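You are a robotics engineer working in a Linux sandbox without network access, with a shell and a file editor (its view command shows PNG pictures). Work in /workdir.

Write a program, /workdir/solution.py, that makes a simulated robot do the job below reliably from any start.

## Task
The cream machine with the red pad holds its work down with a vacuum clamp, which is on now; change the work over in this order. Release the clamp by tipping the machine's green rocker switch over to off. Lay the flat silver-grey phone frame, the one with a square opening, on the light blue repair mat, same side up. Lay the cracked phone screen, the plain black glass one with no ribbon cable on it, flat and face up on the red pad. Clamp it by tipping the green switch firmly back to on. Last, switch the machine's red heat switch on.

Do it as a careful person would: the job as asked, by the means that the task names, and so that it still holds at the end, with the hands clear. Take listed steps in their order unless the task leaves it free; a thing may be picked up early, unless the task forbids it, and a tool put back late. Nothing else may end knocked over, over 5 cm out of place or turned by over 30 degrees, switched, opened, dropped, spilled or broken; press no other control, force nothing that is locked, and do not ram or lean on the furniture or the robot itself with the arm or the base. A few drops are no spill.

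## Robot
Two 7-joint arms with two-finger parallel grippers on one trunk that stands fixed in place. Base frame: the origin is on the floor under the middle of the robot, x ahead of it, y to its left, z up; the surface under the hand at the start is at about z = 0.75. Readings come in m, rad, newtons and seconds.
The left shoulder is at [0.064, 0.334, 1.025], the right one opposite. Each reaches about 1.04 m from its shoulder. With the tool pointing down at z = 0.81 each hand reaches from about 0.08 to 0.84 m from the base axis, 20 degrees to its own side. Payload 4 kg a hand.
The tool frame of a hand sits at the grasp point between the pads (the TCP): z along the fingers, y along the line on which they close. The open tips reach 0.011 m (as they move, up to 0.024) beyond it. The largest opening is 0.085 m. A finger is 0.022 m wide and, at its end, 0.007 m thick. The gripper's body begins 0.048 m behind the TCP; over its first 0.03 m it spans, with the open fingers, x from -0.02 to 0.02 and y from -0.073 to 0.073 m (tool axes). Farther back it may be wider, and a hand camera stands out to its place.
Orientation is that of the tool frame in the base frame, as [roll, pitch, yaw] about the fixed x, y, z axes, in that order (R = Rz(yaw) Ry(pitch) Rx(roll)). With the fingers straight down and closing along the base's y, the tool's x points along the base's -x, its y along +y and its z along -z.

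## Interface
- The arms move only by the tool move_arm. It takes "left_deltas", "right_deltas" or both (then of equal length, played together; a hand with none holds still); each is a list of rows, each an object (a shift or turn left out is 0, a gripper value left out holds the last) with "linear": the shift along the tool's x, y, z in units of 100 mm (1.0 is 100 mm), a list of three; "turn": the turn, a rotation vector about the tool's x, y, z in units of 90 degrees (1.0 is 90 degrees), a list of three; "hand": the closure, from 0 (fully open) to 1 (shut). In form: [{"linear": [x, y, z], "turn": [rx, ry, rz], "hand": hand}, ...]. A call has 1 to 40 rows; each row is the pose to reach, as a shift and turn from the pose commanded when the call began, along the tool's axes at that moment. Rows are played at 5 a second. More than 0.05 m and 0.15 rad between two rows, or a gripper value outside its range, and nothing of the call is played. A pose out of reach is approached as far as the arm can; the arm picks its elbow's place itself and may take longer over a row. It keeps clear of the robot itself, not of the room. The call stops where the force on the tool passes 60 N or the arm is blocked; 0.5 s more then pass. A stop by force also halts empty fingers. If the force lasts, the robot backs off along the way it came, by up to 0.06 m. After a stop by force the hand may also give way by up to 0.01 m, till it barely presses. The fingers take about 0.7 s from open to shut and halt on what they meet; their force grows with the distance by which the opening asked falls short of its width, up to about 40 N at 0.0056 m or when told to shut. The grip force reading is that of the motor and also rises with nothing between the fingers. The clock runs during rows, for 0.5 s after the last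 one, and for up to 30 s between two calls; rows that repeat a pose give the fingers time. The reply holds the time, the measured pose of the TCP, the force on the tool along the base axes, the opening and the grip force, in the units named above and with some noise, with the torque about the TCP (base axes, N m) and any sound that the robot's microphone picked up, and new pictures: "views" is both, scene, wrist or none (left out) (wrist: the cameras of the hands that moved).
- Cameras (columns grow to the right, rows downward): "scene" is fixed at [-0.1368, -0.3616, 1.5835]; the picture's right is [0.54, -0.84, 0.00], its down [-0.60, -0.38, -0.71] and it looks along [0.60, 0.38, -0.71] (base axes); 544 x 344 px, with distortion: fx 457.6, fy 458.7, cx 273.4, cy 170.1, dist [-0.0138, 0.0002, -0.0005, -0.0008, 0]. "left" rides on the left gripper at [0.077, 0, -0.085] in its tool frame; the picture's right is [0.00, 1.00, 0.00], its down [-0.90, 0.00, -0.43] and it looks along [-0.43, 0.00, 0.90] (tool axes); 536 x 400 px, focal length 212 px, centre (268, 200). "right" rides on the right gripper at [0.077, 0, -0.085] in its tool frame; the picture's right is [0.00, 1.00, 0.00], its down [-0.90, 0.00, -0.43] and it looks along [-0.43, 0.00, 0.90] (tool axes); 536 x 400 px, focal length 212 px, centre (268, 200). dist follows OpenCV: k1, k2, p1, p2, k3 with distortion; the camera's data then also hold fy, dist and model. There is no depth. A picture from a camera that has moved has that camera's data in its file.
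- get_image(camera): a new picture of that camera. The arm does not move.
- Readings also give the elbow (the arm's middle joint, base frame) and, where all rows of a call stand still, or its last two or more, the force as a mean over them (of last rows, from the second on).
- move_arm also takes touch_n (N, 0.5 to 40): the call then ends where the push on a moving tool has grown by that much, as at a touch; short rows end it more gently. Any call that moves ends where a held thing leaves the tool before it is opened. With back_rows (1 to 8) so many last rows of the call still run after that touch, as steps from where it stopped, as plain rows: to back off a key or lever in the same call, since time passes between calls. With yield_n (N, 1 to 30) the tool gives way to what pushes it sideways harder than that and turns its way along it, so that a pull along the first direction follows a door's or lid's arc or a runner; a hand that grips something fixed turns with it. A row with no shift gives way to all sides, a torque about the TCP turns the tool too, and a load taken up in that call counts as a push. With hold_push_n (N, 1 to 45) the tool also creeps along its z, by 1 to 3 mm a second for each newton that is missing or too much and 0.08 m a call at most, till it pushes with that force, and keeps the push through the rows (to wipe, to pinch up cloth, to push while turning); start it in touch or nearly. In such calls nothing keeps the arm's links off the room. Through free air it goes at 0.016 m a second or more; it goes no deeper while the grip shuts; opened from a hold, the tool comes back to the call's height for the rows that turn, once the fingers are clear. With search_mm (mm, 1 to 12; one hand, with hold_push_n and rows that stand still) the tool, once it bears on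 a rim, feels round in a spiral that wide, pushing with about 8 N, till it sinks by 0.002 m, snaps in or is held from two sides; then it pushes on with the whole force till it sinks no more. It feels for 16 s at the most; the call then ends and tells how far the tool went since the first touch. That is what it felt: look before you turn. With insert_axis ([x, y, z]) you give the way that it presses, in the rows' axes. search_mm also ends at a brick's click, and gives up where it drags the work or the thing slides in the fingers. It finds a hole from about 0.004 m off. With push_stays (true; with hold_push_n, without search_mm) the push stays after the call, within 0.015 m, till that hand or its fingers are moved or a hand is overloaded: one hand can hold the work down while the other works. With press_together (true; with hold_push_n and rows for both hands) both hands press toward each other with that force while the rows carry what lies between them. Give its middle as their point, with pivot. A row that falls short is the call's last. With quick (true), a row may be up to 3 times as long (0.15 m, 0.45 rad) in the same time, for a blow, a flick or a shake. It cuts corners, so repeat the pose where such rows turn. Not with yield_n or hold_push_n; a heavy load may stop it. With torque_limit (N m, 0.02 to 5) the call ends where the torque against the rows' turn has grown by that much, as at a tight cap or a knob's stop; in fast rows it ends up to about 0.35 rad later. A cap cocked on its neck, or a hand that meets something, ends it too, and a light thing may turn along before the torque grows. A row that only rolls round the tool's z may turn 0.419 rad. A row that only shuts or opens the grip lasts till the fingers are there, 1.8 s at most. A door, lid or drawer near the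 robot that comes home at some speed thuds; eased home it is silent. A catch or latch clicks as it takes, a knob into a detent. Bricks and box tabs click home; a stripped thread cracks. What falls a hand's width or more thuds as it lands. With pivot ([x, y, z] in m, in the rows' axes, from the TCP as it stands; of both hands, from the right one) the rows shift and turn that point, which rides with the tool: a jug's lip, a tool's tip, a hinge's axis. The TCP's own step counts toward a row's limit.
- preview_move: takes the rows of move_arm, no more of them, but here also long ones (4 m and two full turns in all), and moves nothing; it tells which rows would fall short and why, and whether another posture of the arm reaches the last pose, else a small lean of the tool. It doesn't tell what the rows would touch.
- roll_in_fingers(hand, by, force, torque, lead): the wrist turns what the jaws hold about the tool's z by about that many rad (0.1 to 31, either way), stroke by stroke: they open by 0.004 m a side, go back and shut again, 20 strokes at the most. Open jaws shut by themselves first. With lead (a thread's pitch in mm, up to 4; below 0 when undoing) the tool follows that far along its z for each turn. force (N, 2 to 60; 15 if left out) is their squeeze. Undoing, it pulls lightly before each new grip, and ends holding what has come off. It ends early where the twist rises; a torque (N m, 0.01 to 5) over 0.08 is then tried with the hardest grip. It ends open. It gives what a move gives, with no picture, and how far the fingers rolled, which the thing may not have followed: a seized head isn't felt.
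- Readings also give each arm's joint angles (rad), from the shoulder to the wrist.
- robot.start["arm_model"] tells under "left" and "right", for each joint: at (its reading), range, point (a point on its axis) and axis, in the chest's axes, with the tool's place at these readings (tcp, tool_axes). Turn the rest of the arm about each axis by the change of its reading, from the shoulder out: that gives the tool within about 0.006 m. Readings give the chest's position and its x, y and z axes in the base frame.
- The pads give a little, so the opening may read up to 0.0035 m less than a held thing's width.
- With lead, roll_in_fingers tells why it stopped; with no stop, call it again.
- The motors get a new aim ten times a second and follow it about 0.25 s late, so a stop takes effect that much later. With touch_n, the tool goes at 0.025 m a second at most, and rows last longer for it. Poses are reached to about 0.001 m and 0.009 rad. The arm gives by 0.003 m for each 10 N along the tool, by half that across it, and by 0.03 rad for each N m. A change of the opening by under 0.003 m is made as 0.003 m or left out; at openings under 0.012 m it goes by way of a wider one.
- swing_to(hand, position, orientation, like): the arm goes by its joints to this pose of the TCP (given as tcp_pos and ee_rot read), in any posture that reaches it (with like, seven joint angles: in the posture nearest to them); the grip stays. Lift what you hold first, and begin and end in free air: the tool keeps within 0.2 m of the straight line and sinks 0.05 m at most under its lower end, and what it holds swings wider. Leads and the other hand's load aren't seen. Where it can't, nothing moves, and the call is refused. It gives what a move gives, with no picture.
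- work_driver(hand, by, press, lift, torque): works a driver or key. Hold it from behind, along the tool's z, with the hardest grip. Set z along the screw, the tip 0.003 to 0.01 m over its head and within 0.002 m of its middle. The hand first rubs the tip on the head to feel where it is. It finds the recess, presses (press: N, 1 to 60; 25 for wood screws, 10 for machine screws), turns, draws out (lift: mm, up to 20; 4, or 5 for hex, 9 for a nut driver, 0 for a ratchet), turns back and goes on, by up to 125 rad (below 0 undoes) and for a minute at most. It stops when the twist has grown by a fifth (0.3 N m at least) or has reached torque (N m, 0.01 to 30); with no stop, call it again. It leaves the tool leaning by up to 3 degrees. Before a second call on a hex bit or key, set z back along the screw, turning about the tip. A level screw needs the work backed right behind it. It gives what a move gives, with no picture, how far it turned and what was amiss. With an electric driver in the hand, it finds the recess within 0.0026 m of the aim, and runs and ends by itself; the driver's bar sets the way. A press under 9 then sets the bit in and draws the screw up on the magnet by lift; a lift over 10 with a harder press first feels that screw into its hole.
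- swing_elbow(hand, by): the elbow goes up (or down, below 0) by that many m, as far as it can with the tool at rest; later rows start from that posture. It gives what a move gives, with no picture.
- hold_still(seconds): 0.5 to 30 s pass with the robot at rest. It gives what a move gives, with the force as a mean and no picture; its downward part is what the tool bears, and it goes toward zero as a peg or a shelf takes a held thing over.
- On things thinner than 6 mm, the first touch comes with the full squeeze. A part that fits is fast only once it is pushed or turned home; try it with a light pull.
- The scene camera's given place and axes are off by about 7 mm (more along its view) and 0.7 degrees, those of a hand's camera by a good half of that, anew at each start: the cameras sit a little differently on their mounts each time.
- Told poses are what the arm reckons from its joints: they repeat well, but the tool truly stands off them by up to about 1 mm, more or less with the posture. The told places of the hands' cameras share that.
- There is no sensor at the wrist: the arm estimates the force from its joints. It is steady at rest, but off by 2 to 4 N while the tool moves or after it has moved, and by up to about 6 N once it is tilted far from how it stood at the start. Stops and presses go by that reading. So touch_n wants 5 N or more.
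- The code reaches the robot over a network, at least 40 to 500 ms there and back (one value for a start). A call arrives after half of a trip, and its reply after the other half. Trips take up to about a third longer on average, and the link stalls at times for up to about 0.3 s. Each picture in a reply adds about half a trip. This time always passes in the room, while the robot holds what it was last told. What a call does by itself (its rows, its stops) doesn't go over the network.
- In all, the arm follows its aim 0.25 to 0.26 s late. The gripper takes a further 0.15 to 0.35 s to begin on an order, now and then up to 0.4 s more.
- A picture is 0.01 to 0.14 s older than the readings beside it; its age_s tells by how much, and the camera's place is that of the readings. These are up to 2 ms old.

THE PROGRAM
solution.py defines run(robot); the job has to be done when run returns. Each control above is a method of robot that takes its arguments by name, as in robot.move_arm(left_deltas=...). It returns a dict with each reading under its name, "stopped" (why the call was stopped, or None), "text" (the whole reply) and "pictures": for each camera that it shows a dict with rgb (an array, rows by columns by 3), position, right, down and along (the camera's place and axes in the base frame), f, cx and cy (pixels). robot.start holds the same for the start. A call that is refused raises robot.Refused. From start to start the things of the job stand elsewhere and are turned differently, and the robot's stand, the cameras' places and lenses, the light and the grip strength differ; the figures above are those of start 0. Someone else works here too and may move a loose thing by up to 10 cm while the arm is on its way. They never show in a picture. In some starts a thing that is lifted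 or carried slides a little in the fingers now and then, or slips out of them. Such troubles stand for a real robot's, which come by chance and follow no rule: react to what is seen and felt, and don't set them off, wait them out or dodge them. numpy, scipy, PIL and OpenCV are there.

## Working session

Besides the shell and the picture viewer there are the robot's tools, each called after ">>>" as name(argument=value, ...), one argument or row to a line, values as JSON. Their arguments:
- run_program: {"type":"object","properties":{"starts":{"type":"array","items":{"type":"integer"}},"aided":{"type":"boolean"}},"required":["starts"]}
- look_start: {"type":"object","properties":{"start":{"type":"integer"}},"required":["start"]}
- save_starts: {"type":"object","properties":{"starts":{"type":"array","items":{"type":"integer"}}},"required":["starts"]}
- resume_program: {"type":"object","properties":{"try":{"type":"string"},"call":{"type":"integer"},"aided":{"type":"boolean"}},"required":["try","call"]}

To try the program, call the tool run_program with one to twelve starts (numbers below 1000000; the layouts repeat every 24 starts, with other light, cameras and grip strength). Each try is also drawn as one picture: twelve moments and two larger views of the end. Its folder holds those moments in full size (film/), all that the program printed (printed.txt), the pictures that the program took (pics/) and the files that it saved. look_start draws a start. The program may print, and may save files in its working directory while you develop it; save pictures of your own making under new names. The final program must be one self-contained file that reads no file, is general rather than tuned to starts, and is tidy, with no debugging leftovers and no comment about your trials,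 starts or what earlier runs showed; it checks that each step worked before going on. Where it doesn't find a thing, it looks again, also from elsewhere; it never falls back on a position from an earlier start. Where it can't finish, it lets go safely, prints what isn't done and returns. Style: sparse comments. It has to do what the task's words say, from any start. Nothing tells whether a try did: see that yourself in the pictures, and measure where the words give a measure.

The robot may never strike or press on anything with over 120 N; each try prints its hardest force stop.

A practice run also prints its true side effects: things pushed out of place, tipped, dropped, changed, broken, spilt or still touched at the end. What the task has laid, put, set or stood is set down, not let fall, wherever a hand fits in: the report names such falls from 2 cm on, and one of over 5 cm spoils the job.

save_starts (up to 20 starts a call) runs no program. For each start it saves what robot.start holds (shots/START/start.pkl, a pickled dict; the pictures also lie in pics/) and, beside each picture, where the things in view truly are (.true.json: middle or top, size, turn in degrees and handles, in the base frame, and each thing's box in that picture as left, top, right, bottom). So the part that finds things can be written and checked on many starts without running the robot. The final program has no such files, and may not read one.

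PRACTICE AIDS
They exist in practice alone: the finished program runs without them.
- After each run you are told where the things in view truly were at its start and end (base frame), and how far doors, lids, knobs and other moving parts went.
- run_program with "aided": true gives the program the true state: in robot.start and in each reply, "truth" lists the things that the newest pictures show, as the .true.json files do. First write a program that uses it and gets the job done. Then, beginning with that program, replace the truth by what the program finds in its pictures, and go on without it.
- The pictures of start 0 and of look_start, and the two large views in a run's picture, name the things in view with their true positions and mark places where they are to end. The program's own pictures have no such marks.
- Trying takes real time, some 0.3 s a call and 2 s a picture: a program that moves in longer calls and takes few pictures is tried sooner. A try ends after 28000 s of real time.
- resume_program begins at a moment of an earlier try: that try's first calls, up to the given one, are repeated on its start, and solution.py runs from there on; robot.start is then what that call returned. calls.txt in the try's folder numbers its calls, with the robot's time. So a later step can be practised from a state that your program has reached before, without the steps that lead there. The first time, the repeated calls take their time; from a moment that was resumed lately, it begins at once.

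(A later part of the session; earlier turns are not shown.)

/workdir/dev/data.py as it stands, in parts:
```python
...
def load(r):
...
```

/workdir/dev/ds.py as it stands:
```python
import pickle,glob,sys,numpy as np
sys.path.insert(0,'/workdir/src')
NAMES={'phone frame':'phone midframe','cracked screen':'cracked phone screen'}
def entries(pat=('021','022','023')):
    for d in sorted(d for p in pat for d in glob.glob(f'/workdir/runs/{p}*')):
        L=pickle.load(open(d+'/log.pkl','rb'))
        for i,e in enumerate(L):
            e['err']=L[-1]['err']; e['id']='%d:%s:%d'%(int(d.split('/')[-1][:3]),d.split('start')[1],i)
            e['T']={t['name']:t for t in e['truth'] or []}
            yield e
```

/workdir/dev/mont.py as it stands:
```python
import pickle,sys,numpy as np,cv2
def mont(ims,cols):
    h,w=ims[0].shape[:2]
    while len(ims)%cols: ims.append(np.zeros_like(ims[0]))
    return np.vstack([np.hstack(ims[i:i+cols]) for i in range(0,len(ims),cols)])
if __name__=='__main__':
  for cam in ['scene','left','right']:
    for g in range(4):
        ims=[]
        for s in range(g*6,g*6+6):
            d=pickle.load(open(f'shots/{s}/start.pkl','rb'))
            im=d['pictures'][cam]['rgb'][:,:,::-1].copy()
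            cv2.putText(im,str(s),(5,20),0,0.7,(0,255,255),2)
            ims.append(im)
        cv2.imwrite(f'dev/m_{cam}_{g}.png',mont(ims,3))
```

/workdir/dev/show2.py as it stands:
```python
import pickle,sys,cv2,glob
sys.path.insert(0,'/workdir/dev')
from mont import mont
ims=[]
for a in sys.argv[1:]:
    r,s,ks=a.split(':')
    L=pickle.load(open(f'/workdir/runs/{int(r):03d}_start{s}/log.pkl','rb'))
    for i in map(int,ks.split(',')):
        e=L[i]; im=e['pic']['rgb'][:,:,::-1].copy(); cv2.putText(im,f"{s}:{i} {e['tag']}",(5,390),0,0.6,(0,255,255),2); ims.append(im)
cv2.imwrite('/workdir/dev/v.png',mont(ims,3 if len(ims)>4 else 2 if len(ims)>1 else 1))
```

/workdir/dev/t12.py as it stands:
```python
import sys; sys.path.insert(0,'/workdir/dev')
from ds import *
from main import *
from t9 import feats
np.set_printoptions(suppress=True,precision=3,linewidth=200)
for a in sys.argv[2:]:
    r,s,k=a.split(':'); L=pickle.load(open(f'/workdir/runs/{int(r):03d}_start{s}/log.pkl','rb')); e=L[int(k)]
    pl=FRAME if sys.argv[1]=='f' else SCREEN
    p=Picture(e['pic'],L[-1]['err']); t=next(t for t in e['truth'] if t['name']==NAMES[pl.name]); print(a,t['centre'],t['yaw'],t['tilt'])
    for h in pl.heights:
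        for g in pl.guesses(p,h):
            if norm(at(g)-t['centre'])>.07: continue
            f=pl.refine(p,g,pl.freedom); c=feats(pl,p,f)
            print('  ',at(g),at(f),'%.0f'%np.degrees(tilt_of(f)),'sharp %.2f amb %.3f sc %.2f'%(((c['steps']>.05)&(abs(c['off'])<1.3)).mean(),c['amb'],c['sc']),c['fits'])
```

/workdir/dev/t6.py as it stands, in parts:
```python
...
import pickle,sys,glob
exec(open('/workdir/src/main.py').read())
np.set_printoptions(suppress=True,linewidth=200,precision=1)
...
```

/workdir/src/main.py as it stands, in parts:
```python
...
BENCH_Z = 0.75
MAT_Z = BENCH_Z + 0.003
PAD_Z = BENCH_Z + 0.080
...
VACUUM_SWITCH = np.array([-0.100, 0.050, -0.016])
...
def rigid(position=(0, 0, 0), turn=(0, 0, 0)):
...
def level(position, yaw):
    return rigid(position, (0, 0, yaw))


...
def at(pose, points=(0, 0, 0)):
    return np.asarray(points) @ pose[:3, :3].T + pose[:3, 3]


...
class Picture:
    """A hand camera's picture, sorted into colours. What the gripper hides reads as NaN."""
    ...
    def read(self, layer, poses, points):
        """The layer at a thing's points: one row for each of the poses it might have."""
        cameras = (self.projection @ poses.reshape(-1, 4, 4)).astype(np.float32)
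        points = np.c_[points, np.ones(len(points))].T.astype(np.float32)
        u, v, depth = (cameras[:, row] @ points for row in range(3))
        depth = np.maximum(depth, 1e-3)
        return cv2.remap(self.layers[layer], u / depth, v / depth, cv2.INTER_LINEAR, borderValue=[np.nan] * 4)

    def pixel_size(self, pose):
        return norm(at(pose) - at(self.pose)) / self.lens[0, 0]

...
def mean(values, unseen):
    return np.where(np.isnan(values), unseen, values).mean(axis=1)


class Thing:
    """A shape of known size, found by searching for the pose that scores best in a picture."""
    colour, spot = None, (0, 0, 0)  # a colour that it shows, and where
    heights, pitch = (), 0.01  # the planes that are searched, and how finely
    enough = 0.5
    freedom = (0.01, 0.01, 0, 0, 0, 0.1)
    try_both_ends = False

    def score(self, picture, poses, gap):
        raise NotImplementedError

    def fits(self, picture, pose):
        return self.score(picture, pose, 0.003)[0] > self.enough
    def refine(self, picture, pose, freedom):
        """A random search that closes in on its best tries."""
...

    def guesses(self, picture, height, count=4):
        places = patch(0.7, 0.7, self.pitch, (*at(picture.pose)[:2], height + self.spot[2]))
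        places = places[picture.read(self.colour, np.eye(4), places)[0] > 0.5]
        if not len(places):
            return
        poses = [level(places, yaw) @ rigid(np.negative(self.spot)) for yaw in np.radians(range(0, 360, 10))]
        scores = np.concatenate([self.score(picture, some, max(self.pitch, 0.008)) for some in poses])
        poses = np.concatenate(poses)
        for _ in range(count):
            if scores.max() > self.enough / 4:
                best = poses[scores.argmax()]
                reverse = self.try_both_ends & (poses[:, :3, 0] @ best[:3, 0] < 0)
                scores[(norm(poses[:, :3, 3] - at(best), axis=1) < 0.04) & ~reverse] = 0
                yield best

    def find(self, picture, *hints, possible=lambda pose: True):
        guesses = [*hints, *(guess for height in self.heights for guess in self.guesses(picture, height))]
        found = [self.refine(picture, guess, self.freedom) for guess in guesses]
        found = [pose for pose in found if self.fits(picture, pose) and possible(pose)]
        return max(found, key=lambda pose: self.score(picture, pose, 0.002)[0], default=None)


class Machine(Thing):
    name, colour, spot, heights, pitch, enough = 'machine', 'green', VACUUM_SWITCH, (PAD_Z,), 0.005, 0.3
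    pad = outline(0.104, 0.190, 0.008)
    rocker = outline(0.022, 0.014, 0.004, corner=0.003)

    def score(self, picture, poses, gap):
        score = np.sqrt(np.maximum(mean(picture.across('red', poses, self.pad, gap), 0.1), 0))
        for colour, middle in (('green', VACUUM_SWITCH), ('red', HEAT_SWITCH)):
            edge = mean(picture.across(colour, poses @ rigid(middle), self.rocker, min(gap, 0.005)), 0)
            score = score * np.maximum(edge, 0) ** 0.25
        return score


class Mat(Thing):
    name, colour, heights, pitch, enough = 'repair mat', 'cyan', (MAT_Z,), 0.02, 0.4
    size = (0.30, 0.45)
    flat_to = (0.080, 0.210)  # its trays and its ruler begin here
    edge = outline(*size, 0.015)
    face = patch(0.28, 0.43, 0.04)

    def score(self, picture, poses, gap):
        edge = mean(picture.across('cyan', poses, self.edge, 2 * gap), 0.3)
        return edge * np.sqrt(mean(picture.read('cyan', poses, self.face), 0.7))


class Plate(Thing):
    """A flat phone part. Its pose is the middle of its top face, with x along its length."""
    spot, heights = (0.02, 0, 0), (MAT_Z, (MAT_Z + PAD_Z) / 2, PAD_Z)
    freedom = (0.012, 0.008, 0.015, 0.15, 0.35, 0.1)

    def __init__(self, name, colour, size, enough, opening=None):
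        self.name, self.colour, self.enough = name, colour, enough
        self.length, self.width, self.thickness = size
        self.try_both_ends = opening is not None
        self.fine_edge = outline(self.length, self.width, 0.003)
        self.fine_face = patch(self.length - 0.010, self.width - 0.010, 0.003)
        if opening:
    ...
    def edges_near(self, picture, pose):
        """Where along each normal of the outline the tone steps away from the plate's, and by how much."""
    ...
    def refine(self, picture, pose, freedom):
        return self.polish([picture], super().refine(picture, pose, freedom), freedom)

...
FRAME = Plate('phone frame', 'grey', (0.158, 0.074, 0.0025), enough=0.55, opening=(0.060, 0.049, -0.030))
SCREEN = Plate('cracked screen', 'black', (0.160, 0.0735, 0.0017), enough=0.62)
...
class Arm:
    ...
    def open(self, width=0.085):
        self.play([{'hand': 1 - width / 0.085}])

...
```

```bash
cd /workdir; cat runs/024_start21/out.txt | cut -c1-170 | tail -40; python - <<'E'
import pickle
L=pickle.load(open('runs/024_start21/log.pkl','rb'))
print(len(L))
for i,e in enumerate(L):
    t=[t for t in e['truth'] or [] if t['name']=='phone midframe']
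    print(i,e['tag'],e['pose'][:3,3].round(2),t and (t[0]['centre'],t[0]['yaw'],t[0].get('tilt')))
E
```

```text
  80.5 spots 0.01 0 0
  80.5 spots 0.01 4708 0.03488723362604761
  87.8 located #17 cracked screen [0.397 0.213 0.754] y-93.0 t0.3 TRUE [0.397, 0.213, 0.754] -93.0 0
  87.8 grip [-0.005  0.     0.016] y0.0 t161.1 +0.32 bend 0.55 goal [0.428 0.275 0.755] y-95.7 t0.0
  94.6   refit #20 [-0.1  0.2  0.1] [0.  0.  0.1] True [0.397 0.214 0.755] TRUE [0.397, 0.213, 0.754] -93.0 0
 101.2   stop 18 the force [0.397 0.219 0.767] [-1.3, 1.4, -1.6] w 0.0853
 101.2 lower -4.1
 104.0 pick True 0.0724 33.4 [0.923, 0.913, -0.014, 1.424, -0.328, 0.555, 0.853]
 108.8   refit #21 [-0.6 -1.2 -0.6] [-0.  -0.   0.1] True [0.427 0.276 0.768] TRUE [0.427, 0.276, 0.768] -96.0 1
 113.6   stop 17 the force [0.428 0.281 0.772] [0.0, 1.6, 0.0] w 0.0724
 113.6 lower 0.9
 113.6 carry True 0.0724
 122.2 located #22 cracked screen [0.427 0.276 0.755] y-275.5 t1.2 TRUE [0.428, 0.276, 0.755] -96.0 0
 124.9 located #24 repair mat [0.494 0.154 0.753] y-0.2 t0.0 TRUE [0.497, 0.151, 0.753] -90.0 0
 130.3 spots 0.004 48 0.007891899377383561
 142.5 located #28 phone frame [ 0.482 -0.265  0.831] y-284.7 t0.7 TRUE [0.483, -0.265, 0.832] 75.0 0
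 142.5 grip [ 0.007 -0.     0.015] y-180.0 t167.4 +0.22 bend 0.66 goal [0.396 0.11  0.755] y-275.7 t0.0
 149.4   refit #31 [-0.  -0.3  0.7] [0. 0. 0.] True [ 0.482 -0.265  0.833] TRUE [0.483, -0.265, 0.832] 75.0 0
 155.6   stop 16 the force [ 0.484 -0.258  0.843] [-0.9, 2.1, 1.6] w 0.0853
 155.6 lower -4.2
 159.0 pick True 0.0741 41.8 [-0.051, 0.515, -0.089, 1.936, -0.276, 0.642, 1.503]
 164.2   stop 5 the held thing left the tool; the commanded pose is now the [ 0.499 -0.08   0.863] [1.6, 0.6, -1.4] w 0.0629
 166.8 DROP phone frame [ 0.499 -0.069  0.863]
 166.8 carry False 0.0649
 179.6 located #33 phone frame [ 0.483 -0.132  0.808] y-274.8 t44.9 TRUE [0.484, -0.133, 0.809] 79.0 45
 179.6 grip [ 0.007 -0.     0.015] y-180.0 t167.4 +0.22 bend 1.24 goal [0.396 0.11  0.755] y-275.7 t0.0
 186.5   refit #36 [ 2.7 -0.8 -0.9] [-0.  -0.   0.2] False [ 0.484 -0.131  0.805] TRUE [0.484, -0.133, 0.809] 79.0 45
 186.5 pick False 0.0847 0.1 [0.803, 0.892, 0.089, 1.386, 0.387, 1.257, 0.524]
 291.4 LET GO ^^^^^^^^^^^^^^^^^^^^^^^^^^^^
  File "solution.py", line 760, in lay
    pose = self.locate_plate(plate)
  File "solution.py", line 595, in locate_plate
    pose, picture = self.locate(plate, lambda pose: self.look(easiest(pose @ end for end in ENDS), 0.23))
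                    ~~~~~~~~~~~^^^^^^^^^^^^^^^^^^^^^^^^^^^^^^^^^^^^^^^^^^^^^^^^^^^^^^^^^^^^^^^^^^^^^^^^^^
  File "solution.py", line 860, in g
    r = f(*a, **k); after(r, *a, **k); return r
  File "solution.py", line 588, in locate
    raise Unfinished(f'the {thing.name} was not found')
<run_path>.Unfinished: the phone frame was not found

60
0 13 [ 0.4  -0.28  1.  ] ([0.483, -0.265, 0.832], 75.0, 0)
1 15 [ 0.48 -0.28  0.97] ([0.483, -0.265, 0.832], 75.0, 0)
2 18 [ 0.48 -0.07  0.97] ([0.483, -0.265, 0.832], 75.0, 0)
3 22 [ 0.45 -0.15  0.94] ([0.483, -0.265, 0.832], 75.0, 0)
4 26 [ 0.47 -0.25  0.91] ([0.483, -0.265, 0.832], 75.0, 0)
5 31 [ 0.51 -0.15  0.94] ([0.483, -0.265, 0.832], 75.0, 0)
6 35 [ 0.48 -0.13  0.94] ([0.483, -0.265, 0.832], 75.0, 0)
7 38 [ 0.45 -0.33  0.91] ([0.483, -0.265, 0.832], 75.0, 0)
8 58 [ 0.45 -0.32  0.91] ([0.483, -0.265, 0.832], 75.0, 0)
9 60 [ 0.4  -0.28  1.  ] ([0.483, -0.265, 0.832], 75.0, 0)
10 63 [ 0.52 -0.28  1.  ] ([0.483, -0.265, 0.832], 75.0, 0)
11 66 [ 0.4  -0.48  1.  ] ([0.483, -0.265, 0.832], 75.0, 0)
12 68 [ 0.52 -0.48  1.  ] ([0.483, -0.265, 0.832], 75.0, 0)
13 72 [ 0.4  -0.08  1.  ] ([0.483, -0.265, 0.832], 75.0, 0)
14 75 [0.49 0.04 1.  ] ([0.483, -0.265, 0.832], 75.0, 0)
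15 77 [ 0.44 -0.02  0.89] ([0.483, -0.265, 0.832], 75.0, 0)
16 80 [0.44 0.16 0.89] ([0.483, -0.265, 0.832], 75.0, 0)
17 84 [0.4  0.18 0.88] ([0.483, -0.265, 0.832], 75.0, 0)
18 87 [0.45 0.09 0.87] ([0.483, -0.265, 0.832], 75.0, 0)
19 87 [0.45 0.09 0.87] ([0.483, -0.265, 0.832], 75.0, 0)
20 94 [0.4  0.22 0.78] ([0.483, -0.265, 0.832], 75.0, 0)
21 108 [0.43 0.28 0.79] ([0.483, -0.265, 0.832], 75.0, 0)
22 119 [0.43 0.24 0.88] ([0.483, -0.265, 0.832], 75.0, 0)
23 122 [0.47 0.15 0.87] ([0.483, -0.265, 0.832], 75.0, 0)
24 124 [0.49 0.04 1.  ] ([0.483, -0.265, 0.832], 75.0, 0)
25 127 [ 0.44 -0.02  0.89] ([0.483, -0.265, 0.832], 75.0, 0)
26 130 [0.44 0.16 0.89] ([0.483, -0.265, 0.832], 75.0, 0)
27 135 [ 0.5  -0.29  0.95] ([0.483, -0.265, 0.832], 75.0, 0)
28 138 [ 0.48 -0.3   0.95] ([0.483, -0.265, 0.832], 75.0, 0)
29 142 [ 0.39 -0.37  0.95] ([0.483, -0.265, 0.832], 75.0, 0)
30 142 [ 0.39 -0.37  0.95] ([0.483, -0.265, 0.832], 75.0, 0)
31 149 [ 0.48 -0.26  0.86] ([0.483, -0.265, 0.832], 75.0, 0)
32 171 [ 0.5  -0.12  0.97] ([0.484, -0.133, 0.809], 79.0, 45)
33 175 [ 0.48 -0.07  0.91] ([0.484, -0.133, 0.809], 79.0, 45)
34 179 [ 0.38 -0.13  0.96] ([0.484, -0.133, 0.809], 79.0, 45)
35 179 [ 0.38 -0.13  0.96] ([0.484, -0.133, 0.809], 79.0, 45)
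36 186 [ 0.48 -0.11  0.82] ([0.484, -0.133, 0.809], 79.0, 45)
37 191 [ 0.48 -0.07  0.92] ([0.484, -0.133, 0.809], 79.0, 45)
38 195 [ 0.48 -0.21  1.  ] ([0.484, -0.133, 0.809], 79.0, 45)
39 199 [ 0.52 -0.08  1.  ] ([0.484, -0.133, 0.809], 79.0, 45)
40 203 [ 0.4  -0.08  1.  ] ([0.484, -0.133, 0.809], 79.0, 45)
41 208 [ 0.52 -0.28  1.  ] ([0.484, -0.133, 0.809], 79.0, 45)
42 211 [ 0.4  -0.28  1.  ] ([0.484, -0.133, 0.809], 79.0, 45)
43 217 [0.52 0.1  1.  ] ([0.484, -0.133, 0.809], 79.0, 45)
44 220 [0.4 0.1 1. ] ([0.484, -0.133, 0.809], 79.0, 45)
45 226 [ 0.52 -0.48  1.  ] ([0.484, -0.133, 0.809], 79.0, 45)
46 230 [ 0.4  -0.48  1.  ] ([0.484, -0.133, 0.809], 79.0, 45)
47 237 [0.52 0.24 1.  ] ([0.484, -0.133, 0.809], 79.0, 45)
48 241 [0.4  0.24 1.  ] ([0.484, -0.133, 0.809], 79.0, 45)
49 246 [ 0.48 -0.2   0.91] ([0.484, -0.133, 0.809], 79.0, 45)
50 250 [ 0.52 -0.08  0.91] ([0.484, -0.133, 0.809], 79.0, 45)
51 254 [ 0.4  -0.08  0.91] ([0.484, -0.133, 0.809], 79.0, 45)
52 258 [ 0.52 -0.28  0.91] ([0.484, -0.133, 0.809], 79.0, 45)
53 262 [ 0.4  -0.28  0.91] ([0.484, -0.133, 0.809], 79.0, 45)
54 267 [0.52 0.1  0.91] ([0.484, -0.133, 0.809], 79.0, 45)
55 271 [0.4  0.1  0.91] ([0.484, -0.133, 0.809], 79.0, 45)
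56 276 [ 0.52 -0.48  0.91] ([0.484, -0.133, 0.809], 79.0, 45)
57 280 [ 0.4  -0.48  0.91] ([0.484, -0.133, 0.809], 79.0, 45)
58 287 [0.52 0.24 0.91] ([0.484, -0.133, 0.809], 79.0, 45)
59 291 [0.4  0.24 0.91] ([0.484, -0.133, 0.809], 79.0, 45)
```

```bash
cd /workdir; python dev/show2.py 24:21:32,33,36,37,39,50; python dev/t12.py f 24:21:32 24:21:33 24:21:37 24:21:39 24:21:40 24:21:50 24:21:51
```

```text
24:21:32 [0.484, -0.133, 0.809] 79.0 45
   [ 0.485 -0.155  0.753] [ 0.483 -0.133  0.806] 44 sharp 0.91 amb 0.000 sc 0.79 True
   [ 0.45  -0.132  0.753] [ 0.46  -0.134  0.777] 34 sharp 0.16 amb 0.000 sc 0.24 False
   [ 0.482 -0.155  0.753] [ 0.484 -0.142  0.78 ] 32 sharp 0.51 amb 0.002 sc 0.30 False
   [ 0.448 -0.179  0.791] [ 0.44  -0.192  0.769] 6 sharp 0.46 amb 0.000 sc 0.47 False
   [ 0.475 -0.145  0.791] [ 0.483 -0.133  0.806] 44 sharp 0.91 amb 0.000 sc 0.79 True
   [ 0.518 -0.125  0.791] [ 0.52  -0.117  0.826] 25 sharp 0.40 amb 0.000 sc 0.42 False
   [ 0.475 -0.165  0.83 ] [ 0.48  -0.149  0.843] 31 sharp 0.41 amb 0.000 sc 0.44 False
   [ 0.449 -0.129  0.83 ] [ 0.456 -0.116  0.847] 50 sharp 0.28 amb 0.000 sc 0.29 False
   [ 0.454 -0.172  0.83 ] [ 0.448 -0.204  0.758] 37 sharp 0.24 amb 0.000 sc 0.41 False
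24:21:33 [0.484, -0.133, 0.809] 79.0 45
   [ 0.489 -0.15   0.753] [ 0.487 -0.136  0.787] 0 sharp 0.47 amb 0.000 sc 0.37 False
   [ 0.492 -0.15   0.753] [ 0.487 -0.133  0.81 ] 25 sharp 0.40 amb 0.002 sc 0.18 False
   [ 0.479 -0.14   0.791] [ 0.483 -0.129  0.81 ] 48 sharp 0.77 amb 0.000 sc 0.68 True
   [ 0.452 -0.164  0.791] [ 0.449 -0.162  0.794] 12 sharp 0.26 amb 0.000 sc 0.30 False
   [ 0.485 -0.159  0.83 ] [ 0.484 -0.132  0.807] 47 sharp 0.75 amb 0.000 sc 0.69 False
   [ 0.453 -0.117  0.83 ] [ 0.462 -0.118  0.818] 21 sharp 0.23 amb 0.000 sc 0.29 False
   [ 0.442 -0.174  0.83 ] [ 0.446 -0.224  0.801] 3 sharp 0.39 amb 0.000 sc 0.40 False
24:21:37 [0.484, -0.133, 0.809] 79.0 45
   [ 0.511 -0.154  0.753] [ 0.511 -0.124  0.8  ] 26 sharp 0.23 amb 0.000 sc 0.28 False
   [ 0.481 -0.136  0.791] [ 0.484 -0.131  0.807] 47 sharp 0.72 amb 0.000 sc 0.68 False
   [ 0.441 -0.15   0.791] [ 0.447 -0.155  0.781] 7 sharp 0.35 amb 0.000 sc 0.30 False
   [ 0.45  -0.163  0.791] [ 0.454 -0.155  0.799] 17 sharp 0.30 amb 0.000 sc 0.30 False
   [ 0.481 -0.146  0.83 ] [ 0.484 -0.131  0.807] 47 sharp 0.72 amb 0.000 sc 0.69 False
   [ 0.454 -0.116  0.83 ] [ 0.463 -0.119  0.824] 17 sharp 0.32 amb 0.000 sc 0.30 False
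   [ 0.441 -0.18   0.83 ] [ 0.456 -0.155  0.833] 60 sharp 0.41 amb 0.000 sc 0.48 False
24:21:39 [0.484, -0.133, 0.809] 79.0 45
   [ 0.477 -0.158  0.753] [ 0.481 -0.136  0.843] 26 sharp 0.48 amb 0.000 sc 0.48 False
   [ 0.477 -0.158  0.791] [ 0.48  -0.151  0.775] 1 sharp 0.43 amb 0.000 sc 0.51 False
   [ 0.45  -0.119  0.791] [ 0.464 -0.098  0.849] 40 sharp 0.31 amb 0.000 sc 0.34 False
   [ 0.463 -0.193  0.791] [ 0.475 -0.191  0.815] 46 sharp 0.38 amb 0.000 sc 0.50 False
   [ 0.52  -0.176  0.791] [ 0.513 -0.141  0.846] 35 sharp 0.18 amb 0.000 sc 0.26 False
   [ 0.477 -0.148  0.83 ] [ 0.481 -0.136  0.844] 26 sharp 0.48 amb 0.000 sc 0.48 False
   [ 0.44  -0.122  0.83 ] [ 0.465 -0.104  0.872] 53 sharp 0.25 amb 0.000 sc 0.39 False
   [ 0.463 -0.173  0.83 ] [ 0.475 -0.19   0.815] 45 sharp 0.35 amb 0.000 sc 0.49 False
   [ 0.52  -0.156  0.83 ] [ 0.514 -0.137  0.858] 42 sharp 0.16 amb 0.000 sc 0.24 False
24:21:40 [0.484, -0.133, 0.809] 79.0 45
   [ 0.491 -0.16   0.753] [ 0.473 -0.129  0.871] 35 sharp 0.39 amb 0.000 sc 0.41 False
   [ 0.481 -0.15   0.791] [ 0.485 -0.134  0.801] 44 sharp 0.40 amb 0.000 sc 0.44 False
   [ 0.441 -0.173  0.791] [ 0.438 -0.18   0.798] 20 sharp 0.31 amb 0.000 sc 0.33 False
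   [ 0.442 -0.167  0.83 ] [ 0.436 -0.167  0.815] 20 sharp 0.39 amb 0.000 sc 0.33 False
24:21:50 [0.484, -0.133, 0.809] 79.0 45
   [ 0.493 -0.159  0.753] [ 0.481 -0.146  0.809] 14 sharp 0.24 amb 0.000 sc 0.45 False
   [ 0.45  -0.119  0.753] [ 0.447 -0.101  0.778] 36 sharp 0.28 amb 0.000 sc 0.44 False
   [ 0.483 -0.16   0.753] [ 0.483 -0.148  0.769] 14 sharp 0.31 amb 0.000 sc 0.32 False
   [ 0.493 -0.149  0.791] [ 0.482 -0.135  0.837] 36 sharp 0.23 amb 0.000 sc 0.44 False
   [ 0.45  -0.109  0.791] [ 0.443 -0.057  0.956] 88 sharp 0.07 amb 0.000 sc 0.21 False
   [ 0.453 -0.149  0.791] [ 0.447 -0.103  0.772] 32 sharp 0.28 amb 0.000 sc 0.45 False
   [ 0.53  -0.113  0.791] [ 0.523 -0.107  0.828] 23 sharp 0.29 amb 0.000 sc 0.44 False
   [ 0.51  -0.147  0.83 ] [ 0.515 -0.134  0.822] 37 sharp 0.14 amb 0.000 sc 0.22 False
   [ 0.451 -0.126  0.83 ] [ 0.444 -0.064  0.934] 80 sharp 0.10 amb 0.000 sc 0.26 False
   [ 0.53  -0.109  0.83 ] [ 0.523 -0.107  0.828] 34 sharp 0.31 amb 0.000 sc 0.45 False
   [ 0.496 -0.08   0.83 ] [ 0.48  -0.072  0.793] 23 sharp 0.28 amb 0.019 sc 0.31 False
24:21:51 [0.484, -0.133, 0.809] 79.0 45
   [ 0.44  -0.173  0.791] [ 0.436 -0.143  0.877] 13 sharp 0.18 amb 0.000 sc 0.33 False
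   [ 0.44  -0.169  0.791] [ 0.375 -0.15   0.859] 34 sharp 0.18 amb 0.000 sc 0.33 False
   [ 0.477 -0.149  0.791] [ 0.431 -0.148  0.863] 139 sharp 0.17 amb 0.000 sc 0.33 False
   [ 0.431 -0.156  0.83 ] [ 0.437 -0.141  0.879] 9 sharp 0.18 amb 0.000 sc 0.33 False
   [ 0.46  -0.146  0.83 ] [ 0.375 -0.145  0.873] 18 sharp 0.20 amb 0.000 sc 0.34 False
```

View /workdir/dev/v.png

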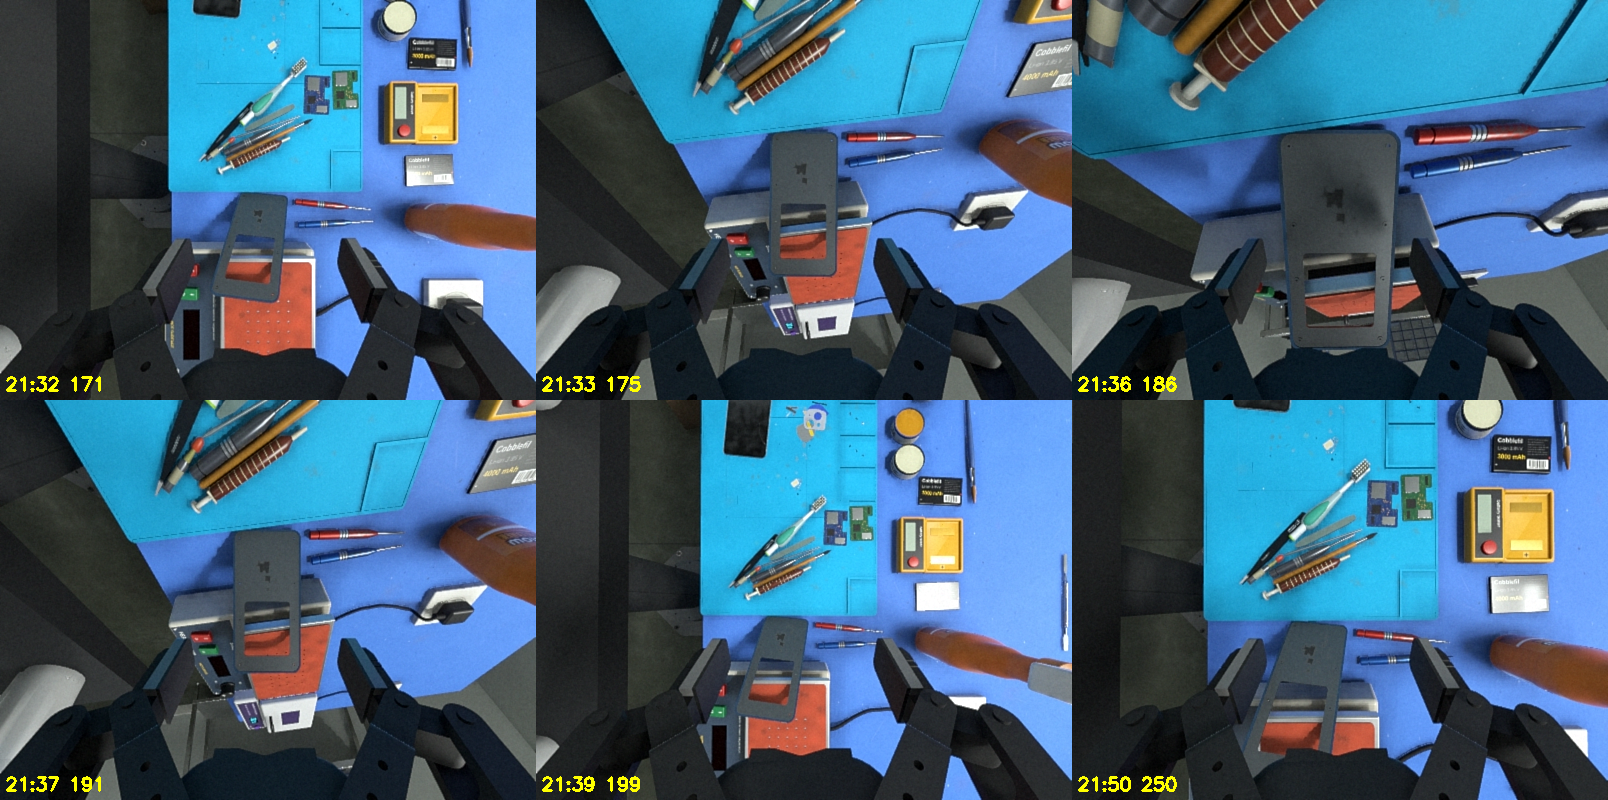

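```bash
cd /workdir; cat dev/t9.py; echo ------; cat dev/t9r.py; cat > dev/t13.py <<'E'
import sys; sys.path.insert(0,'/workdir/dev')
from ds import *
from main import *
from mont import mont
np.set_printoptions(suppress=True,precision=3,linewidth=200)
ims=[]
for a in sys.argv[2:]:
    r,s,k=a.split(':'); L=pickle.load(open(f'/workdir/runs/{int(r):03d}_start{s}/log.pkl','rb')); e=L[int(k)]
    pl=FRAME if sys.argv[1]=='f' else SCREEN
    p=Picture(e['pic'],L[-1]['err']); t=next(t for t in e['truth'] if t['name']==NAMES[pl.name])
    c=[pl.refine(p,g,pl.freedom) for h in pl.heights for g in pl.guesses(p,h)]
    f=min(c,key=lambda f:norm(at(f)-t['centre']))
    off,st=pl.edges_near(p,f)
    pts=at(f,pl.fine_edge[0]); uv=np.c_[pts,np.ones(len(pts))]@p.projection.T; uv=uv[:,:2]/uv[:,2:]
    S=5; im=cv2.resize(p.rgb[:,:,::-1],None,fx=S,fy=S,interpolation=cv2.INTER_CUBIC)
    tol=max(1.3*p.pixel_size(f),.0013)
    for (u,v),o,q in zip(uv,off,st):
        col=(0,255,0) if q>.05 and abs(o+.0005)<tol else (0,0,255) if not q>.05 else (0,255,255)
        cv2.circle(im,(int((u+.5)*S),int((v+.5)*S)),2,col,-1)
    c=(uv.mean(0)*S).astype(int); im=cv2.copyMakeBorder(im,450,450,450,450,0)[c[1]:c[1]+900,c[0]+200:c[0]+700]; ims.append(im)
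cv2.imwrite('/workdir/dev/v.png',np.hstack(ims))
E
python dev/t13.py f 24:21:37 24:21:32 24:21:34
```

```text
# candidates with features -> dev/cand.pkl
import sys; sys.path.insert(0,'/workdir/dev')
import os; os.environ['OMP_NUM_THREADS']='1'; os.environ['OPENBLAS_NUM_THREADS']='1'
from ds import *
from main import *
from multiprocessing import Pool
cv2.setNumThreads(0)
def feats(pl,p,f):
    o,s=pl.edges_near(p,f); 
    return dict(off=(o+.0005)/p.pixel_size(f),steps=s,col=mean(p.read(pl.colour,f,pl.fine_face),.8)[0],amb=mean(p.read('amber',f,pl.fine_face),0)[0],sc=pl.score(p,f,.003)[0],fits=pl.fits(p,f))
def work(e):
    p=Picture(e['pic'],e['err']); out=[]
    for pl in (FRAME,SCREEN):
        t=e['T'].get(NAMES[pl.name])
        fs=[pl.refine(p,g,pl.freedom) for h in pl.heights for g in pl.guesses(p,h)]
        vis=0
        if t:
            T=level(t['centre'],np.radians(t['yaw'])); vis=1-np.isnan(p.read('red',T,pl.fine_edge[0]+.004*pl.fine_edge[1])).mean()
        out.append(dict(id=e['id'],name=pl.name,t=t,vis=vis,dist=t and norm(at(p.pose)-t['centre']),c=[dict(pose=f,rest=can_rest(pl,f,e['M']),**feats(pl,p,f)) for f in fs]))
    return out
if __name__=='__main__':
    E=[];M=None;rng=np.random.default_rng(0)
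    for e in entries(sys.argv[1].split(',')):
        if 'separator pad' in e['T']: M=level(e['T']['separator pad']['top'],0)
        e['M']=M; n=int(e['id'].split(':')[2])
        ts=[e['T'].get(v) for v in NAMES.values()]
        if n<7 or any(t and norm(at(e['pose'])-t['centre'])<.05 for t in ts): continue
        odd=any(t and t['tilt']>2 and norm(at(e['pose'])-t['centre'])<.3 for t in ts)
        if rng.random()<(0.6 if odd else 0.5 if e['pose'][1,3]>.26 or e['pose'][1,3]<-.4 else .1): E.append(e)
    print(len(E),flush=True)
    with Pool(2) as P: R=sum(P.map(work,E,4),[])
    pickle.dump(R,open('/workdir/dev/cand.pkl','wb'))
------
import sys; sys.path.insert(0,'/workdir/dev')
from ds import *
from main import *
np.set_printoptions(suppress=True,precision=2,linewidth=200)
R=pickle.load(open('/workdir/dev/cand.pkl','rb'))
def sh(c,th=.1):
    seen=~np.isnan(c['steps']); return ((c['steps']>th)&(abs(c['off'])<1.3)).sum()/max(seen.sum(),1)
def d(c): return 'seen %.2f sharp %.2f/%.2f col %.2f amb %.3f sc %.2f'%((~np.isnan(c['steps'])).mean(),sh(c,.05),sh(c,.1),c['col'],c['amb'],c['sc'])
for nm in NAMES:
    tp=[];fp=[];miss=[]
    for r in R:
        if r['name']!=nm: continue
        good=[c for c in r['c'] if r['t'] and norm(at(c['pose'])-r['t']['centre'])<.012]
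        if r['vis']>.95 and r['dist']<.42:
            if good: tp.append((r,max(good,key=sh)))
            else: miss.append((r['id'],r['t']['tilt'],round(r['dist'],2)))
        fp+=[(r,c) for c in r['c'] if not(r['t'] and norm(at(c['pose'])-r['t']['centre'])<.03) and c['rest'] and (~np.isnan(c['steps'])).mean()>.85]
    print('==',nm,len(tp),'accepted',sum(c['fits'] for r,c in tp),'miss',miss,'false accepted',sum(c['fits'] for r,c in fp))
    for r,c in sorted(tp,key=lambda x:sh(x[1])+x[1]['fits'])[:4]: print(' T',r['id'],r['t']['tilt'],'%.2f'%r['dist'],d(c),c['fits'])
    for r,c in sorted(fp,key=lambda x:-x[1]['sc']-sh(x[1])-x[1]['fits'])[:5]: print(' F',r['id'],at(c['pose']),'%.0f'%np.degrees(tilt_of(c['pose'])),d(c),c['fits'])
    e=np.array([[*(at(c['pose'])-r['t']['centre'])*1e3,np.degrees(tilt_of(c['pose']))-r['t']['tilt']] for r,c in tp if r['dist']<.25]); print(np.percentile(e,[0,50,100],axis=0))
    pl=FRAME if nm==FRAME.name else SCREEN
    P,N=pl.fine_edge; outer=(abs(P[:,0])>.075)|(abs(P[:,1])>.035)
    G=[o&(N[:,k]==v) for o in (outer,~outer) for k in (1,0) for v in (-1,1) if o.any()]
    def sides(c): return np.array([((c['steps']>.05)&(abs(c['off'])<1.3))[g].mean() for g in G])
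    print(' true worst side',np.sort([sides(c).min() for r,c in tp])[:8],' false',np.sort([sides(c).min() for r,c in fp if c['sc']>.45 and sh(c,.05)>.65])[::-1][:8])
```

View /workdir/dev/v.png

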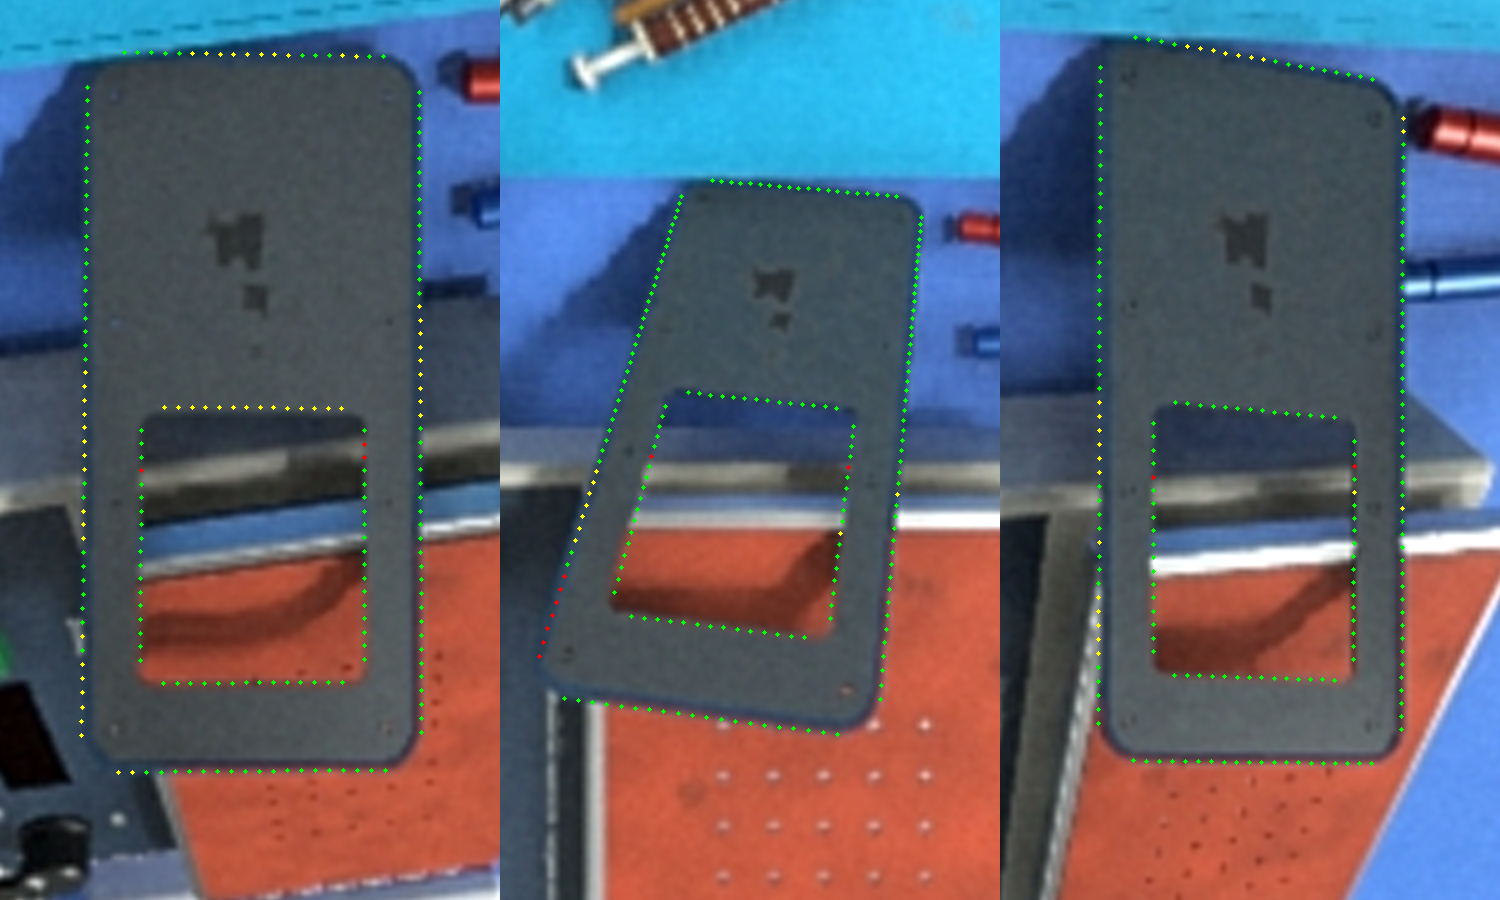

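```bash
cd /workdir; cp src/main.py dev/main_024.py; python - <<'E'
import re
s=open('src/main.py').read()
s=s.replace("""    heights, pitch = (), 0.01  # the planes that are searched, and how finely
""","""    rests, pitch = (), 0.01  # the heights and tilts that are searched, and how finely
""")
s=s.replace("""    def guesses(self, picture, height, count=4):""","""    def guesses(self, picture, height, tilt, count=3):""")
s=s.replace("""        poses = [level(places, yaw) @ rigid(np.negative(self.spot)) for yaw in np.radians(range(0, 360, 10))]
""","""        from_spot = rigid(turn=(0, tilt, 0)) @ rigid(np.negative(self.spot))
        poses = [level(places, yaw) @ from_spot for yaw in np.radians(range(0, 360, 10))]
""")
s=s.replace("count=3","count=4")
s=s.replace("(guess for height in self.heights for guess in self.guesses(picture, height))","(guess for rest in self.rests for guess in self.guesses(picture, *rest))")
s=s.replace("name, colour, spot, heights, pitch, enough = 'machine', 'green', VACUUM_SWITCH, (PAD_Z,), 0.005, 0.3","name, colour, spot, rests, pitch, enough = 'machine', 'green', VACUUM_SWITCH, [(PAD_Z, 0)], 0.005, 0.3")
s=s.replace("name, colour, heights, pitch, enough = 'repair mat', 'cyan', (MAT_Z,), 0.02, 0.4","name, colour, rests, pitch, enough = 'repair mat', 'cyan', [(MAT_Z, 0)], 0.02, 0.4")
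s=s.replace("    spot, heights = (0.02, 0, 0), (MAT_Z, (MAT_Z + PAD_Z) / 2, PAD_Z)\n","    spot, rests = (0.02, 0, 0), [(MAT_Z, 0), (PAD_Z, 0), (BENCH_Z + 0.04, 0.65), (BENCH_Z + 0.06, -0.65)]\n")
open('src/main.py','w').write(s)
for f in ('t9','t12','t13'):
    t=open(f'dev/{f}.py').read().replace('pl.heights','pl.rests').replace('guesses(p,h)','guesses(p,*h)')
    open(f'dev/{f}.py','w').write(t)
t=open('dev/t9.py').read()
t=t.replace("return dict(off=","return dict(px=p.pixel_size(f),tone=p.read('tone',f,pl.fine_face)[0],off=")
open('dev/t9.py','w').write(t)
E
python dev/t12.py f 24:21:39 24:21:40 22:13:32 22:13:37 23:21:39 | awk '/^2/ || /sharp 0.[6-9]|sharp 1/'; time python dev/t9.py 021,022,023,024; python dev/t9r.py
```

```text
24:21:39 [0.484, -0.133, 0.809] 79.0 45
   [ 0.477 -0.144  0.802] [ 0.483 -0.135  0.8  ] 42 sharp 0.71 amb 0.000 sc 0.65 False
24:21:40 [0.484, -0.133, 0.809] 79.0 45
22:13:32 [0.464, -0.082, 0.805] 95.0 40
   [ 0.463 -0.081  0.802] [ 0.465 -0.083  0.802] 39 sharp 0.90 amb 0.000 sc 0.75 True
22:13:37 [0.464, -0.082, 0.805] 95.0 40
   [ 0.471 -0.085  0.802] [ 0.466 -0.087  0.805] 42 sharp 0.67 amb 0.000 sc 0.61 False
23:21:39 [0.484, -0.114, 0.801] 86.0 36
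   [ 0.487 -0.115  0.802] [ 0.483 -0.115  0.802] 36 sharp 0.97 amb 0.000 sc 0.77 True
176
== phone frame 57 accepted 55 miss [('23:27:39', 0, np.float64(0.32)), ('24:21:41', 45, np.float64(0.33))] false accepted 0
 T 22:13:37 40 0.36 seen 1.00 sharp 0.67/0.53 col 0.98 amb 0.000 sc 0.61 False
 T 24:21:37 45 0.23 seen 1.00 sharp 0.72/0.59 col 1.00 amb 0.000 sc 0.69 False
 T 22:13:34 40 0.23 seen 1.00 sharp 0.80/0.57 col 1.00 amb 0.000 sc 0.68 True
 T 24:21:34 45 0.26 seen 1.00 sharp 0.88/0.60 col 1.00 amb 0.000 sc 0.76 True
 F 24:21:57 [ 0.42 -0.52  0.76] 22 seen 0.88 sharp 0.72/0.66 col 0.99 amb 0.000 sc 0.67 False
 F 24:21:57 [ 0.42 -0.52  0.76] 22 seen 0.88 sharp 0.72/0.66 col 0.99 amb 0.000 sc 0.67 False
 F 24:21:57 [ 0.42 -0.52  0.76] 22 seen 0.89 sharp 0.72/0.66 col 0.99 amb 0.000 sc 0.67 False
 F 24:21:57 [ 0.42 -0.52  0.76] 21 seen 0.89 sharp 0.71/0.66 col 0.99 amb 0.000 sc 0.67 False
 F 21:16:10 [ 0.36 -0.52  0.76] 22 seen 1.00 sharp 0.71/0.70 col 0.98 amb 0.000 sc 0.61 False
[[-2.11 -1.66 -2.14 -1.72]
 [-0.76  0.52 -0.71  0.71]
 [ 1.61  2.08  1.33  2.09]]
 true worst side [0. 0. 0. 0. 0. 0. 0. 0.]  false [0.5  0.5  0.45 0.45 0.45 0.45 0.   0.  ]
== cracked screen 57 accepted 57 miss [] false accepted 0
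 T 23:23:42 36 0.22 seen 1.00 sharp 0.93/0.93 col 0.97 amb 0.000 sc 0.82 True
 T 22:14:46 4 0.23 seen 1.00 sharp 0.95/0.95 col 1.00 amb 0.000 sc 0.84 True
 T 24:11:45 31 0.22 seen 1.00 sharp 0.98/0.98 col 0.99 amb 0.000 sc 0.88 True
 T 24:12:46 45 0.25 seen 1.00 sharp 0.98/0.98 col 0.99 amb 0.000 sc 0.83 True
 F 24:5:48 [0.22 0.11 0.76] 3 seen 0.86 sharp 0.83/0.83 col 0.99 amb 0.000 sc 0.60 False
 F 24:5:48 [0.22 0.11 0.76] 4 seen 0.86 sharp 0.83/0.83 col 0.99 amb 0.000 sc 0.59 False
 F 24:5:45 [ 0.22 -0.01  0.77] 4 seen 0.86 sharp 0.84/0.81 col 0.95 amb 0.000 sc 0.52 False
 F 24:5:31 [0.21 0.01 0.75] 5 seen 1.00 sharp 0.79/0.78 col 0.97 amb 0.000 sc 0.53 False
 F 22:11:51 [ 0.35 -0.24  0.76] 26 seen 0.87 sharp 0.78/0.77 col 0.94 amb 0.000 sc 0.54 False
[[-1.58 -1.94 -3.27 -1.37]
 [ 0.05  0.16 -0.75  0.42]
 [ 1.95  1.88  2.68  1.29]]
 true worst side [0.82 0.85 0.94 0.95 0.95 0.95 0.95 0.95]  false [0.4  0.35 0.   0.   0.   0.   0.   0.  ]
real	5m1.421s
user	9m48.199s
sys	0m1.129s
```

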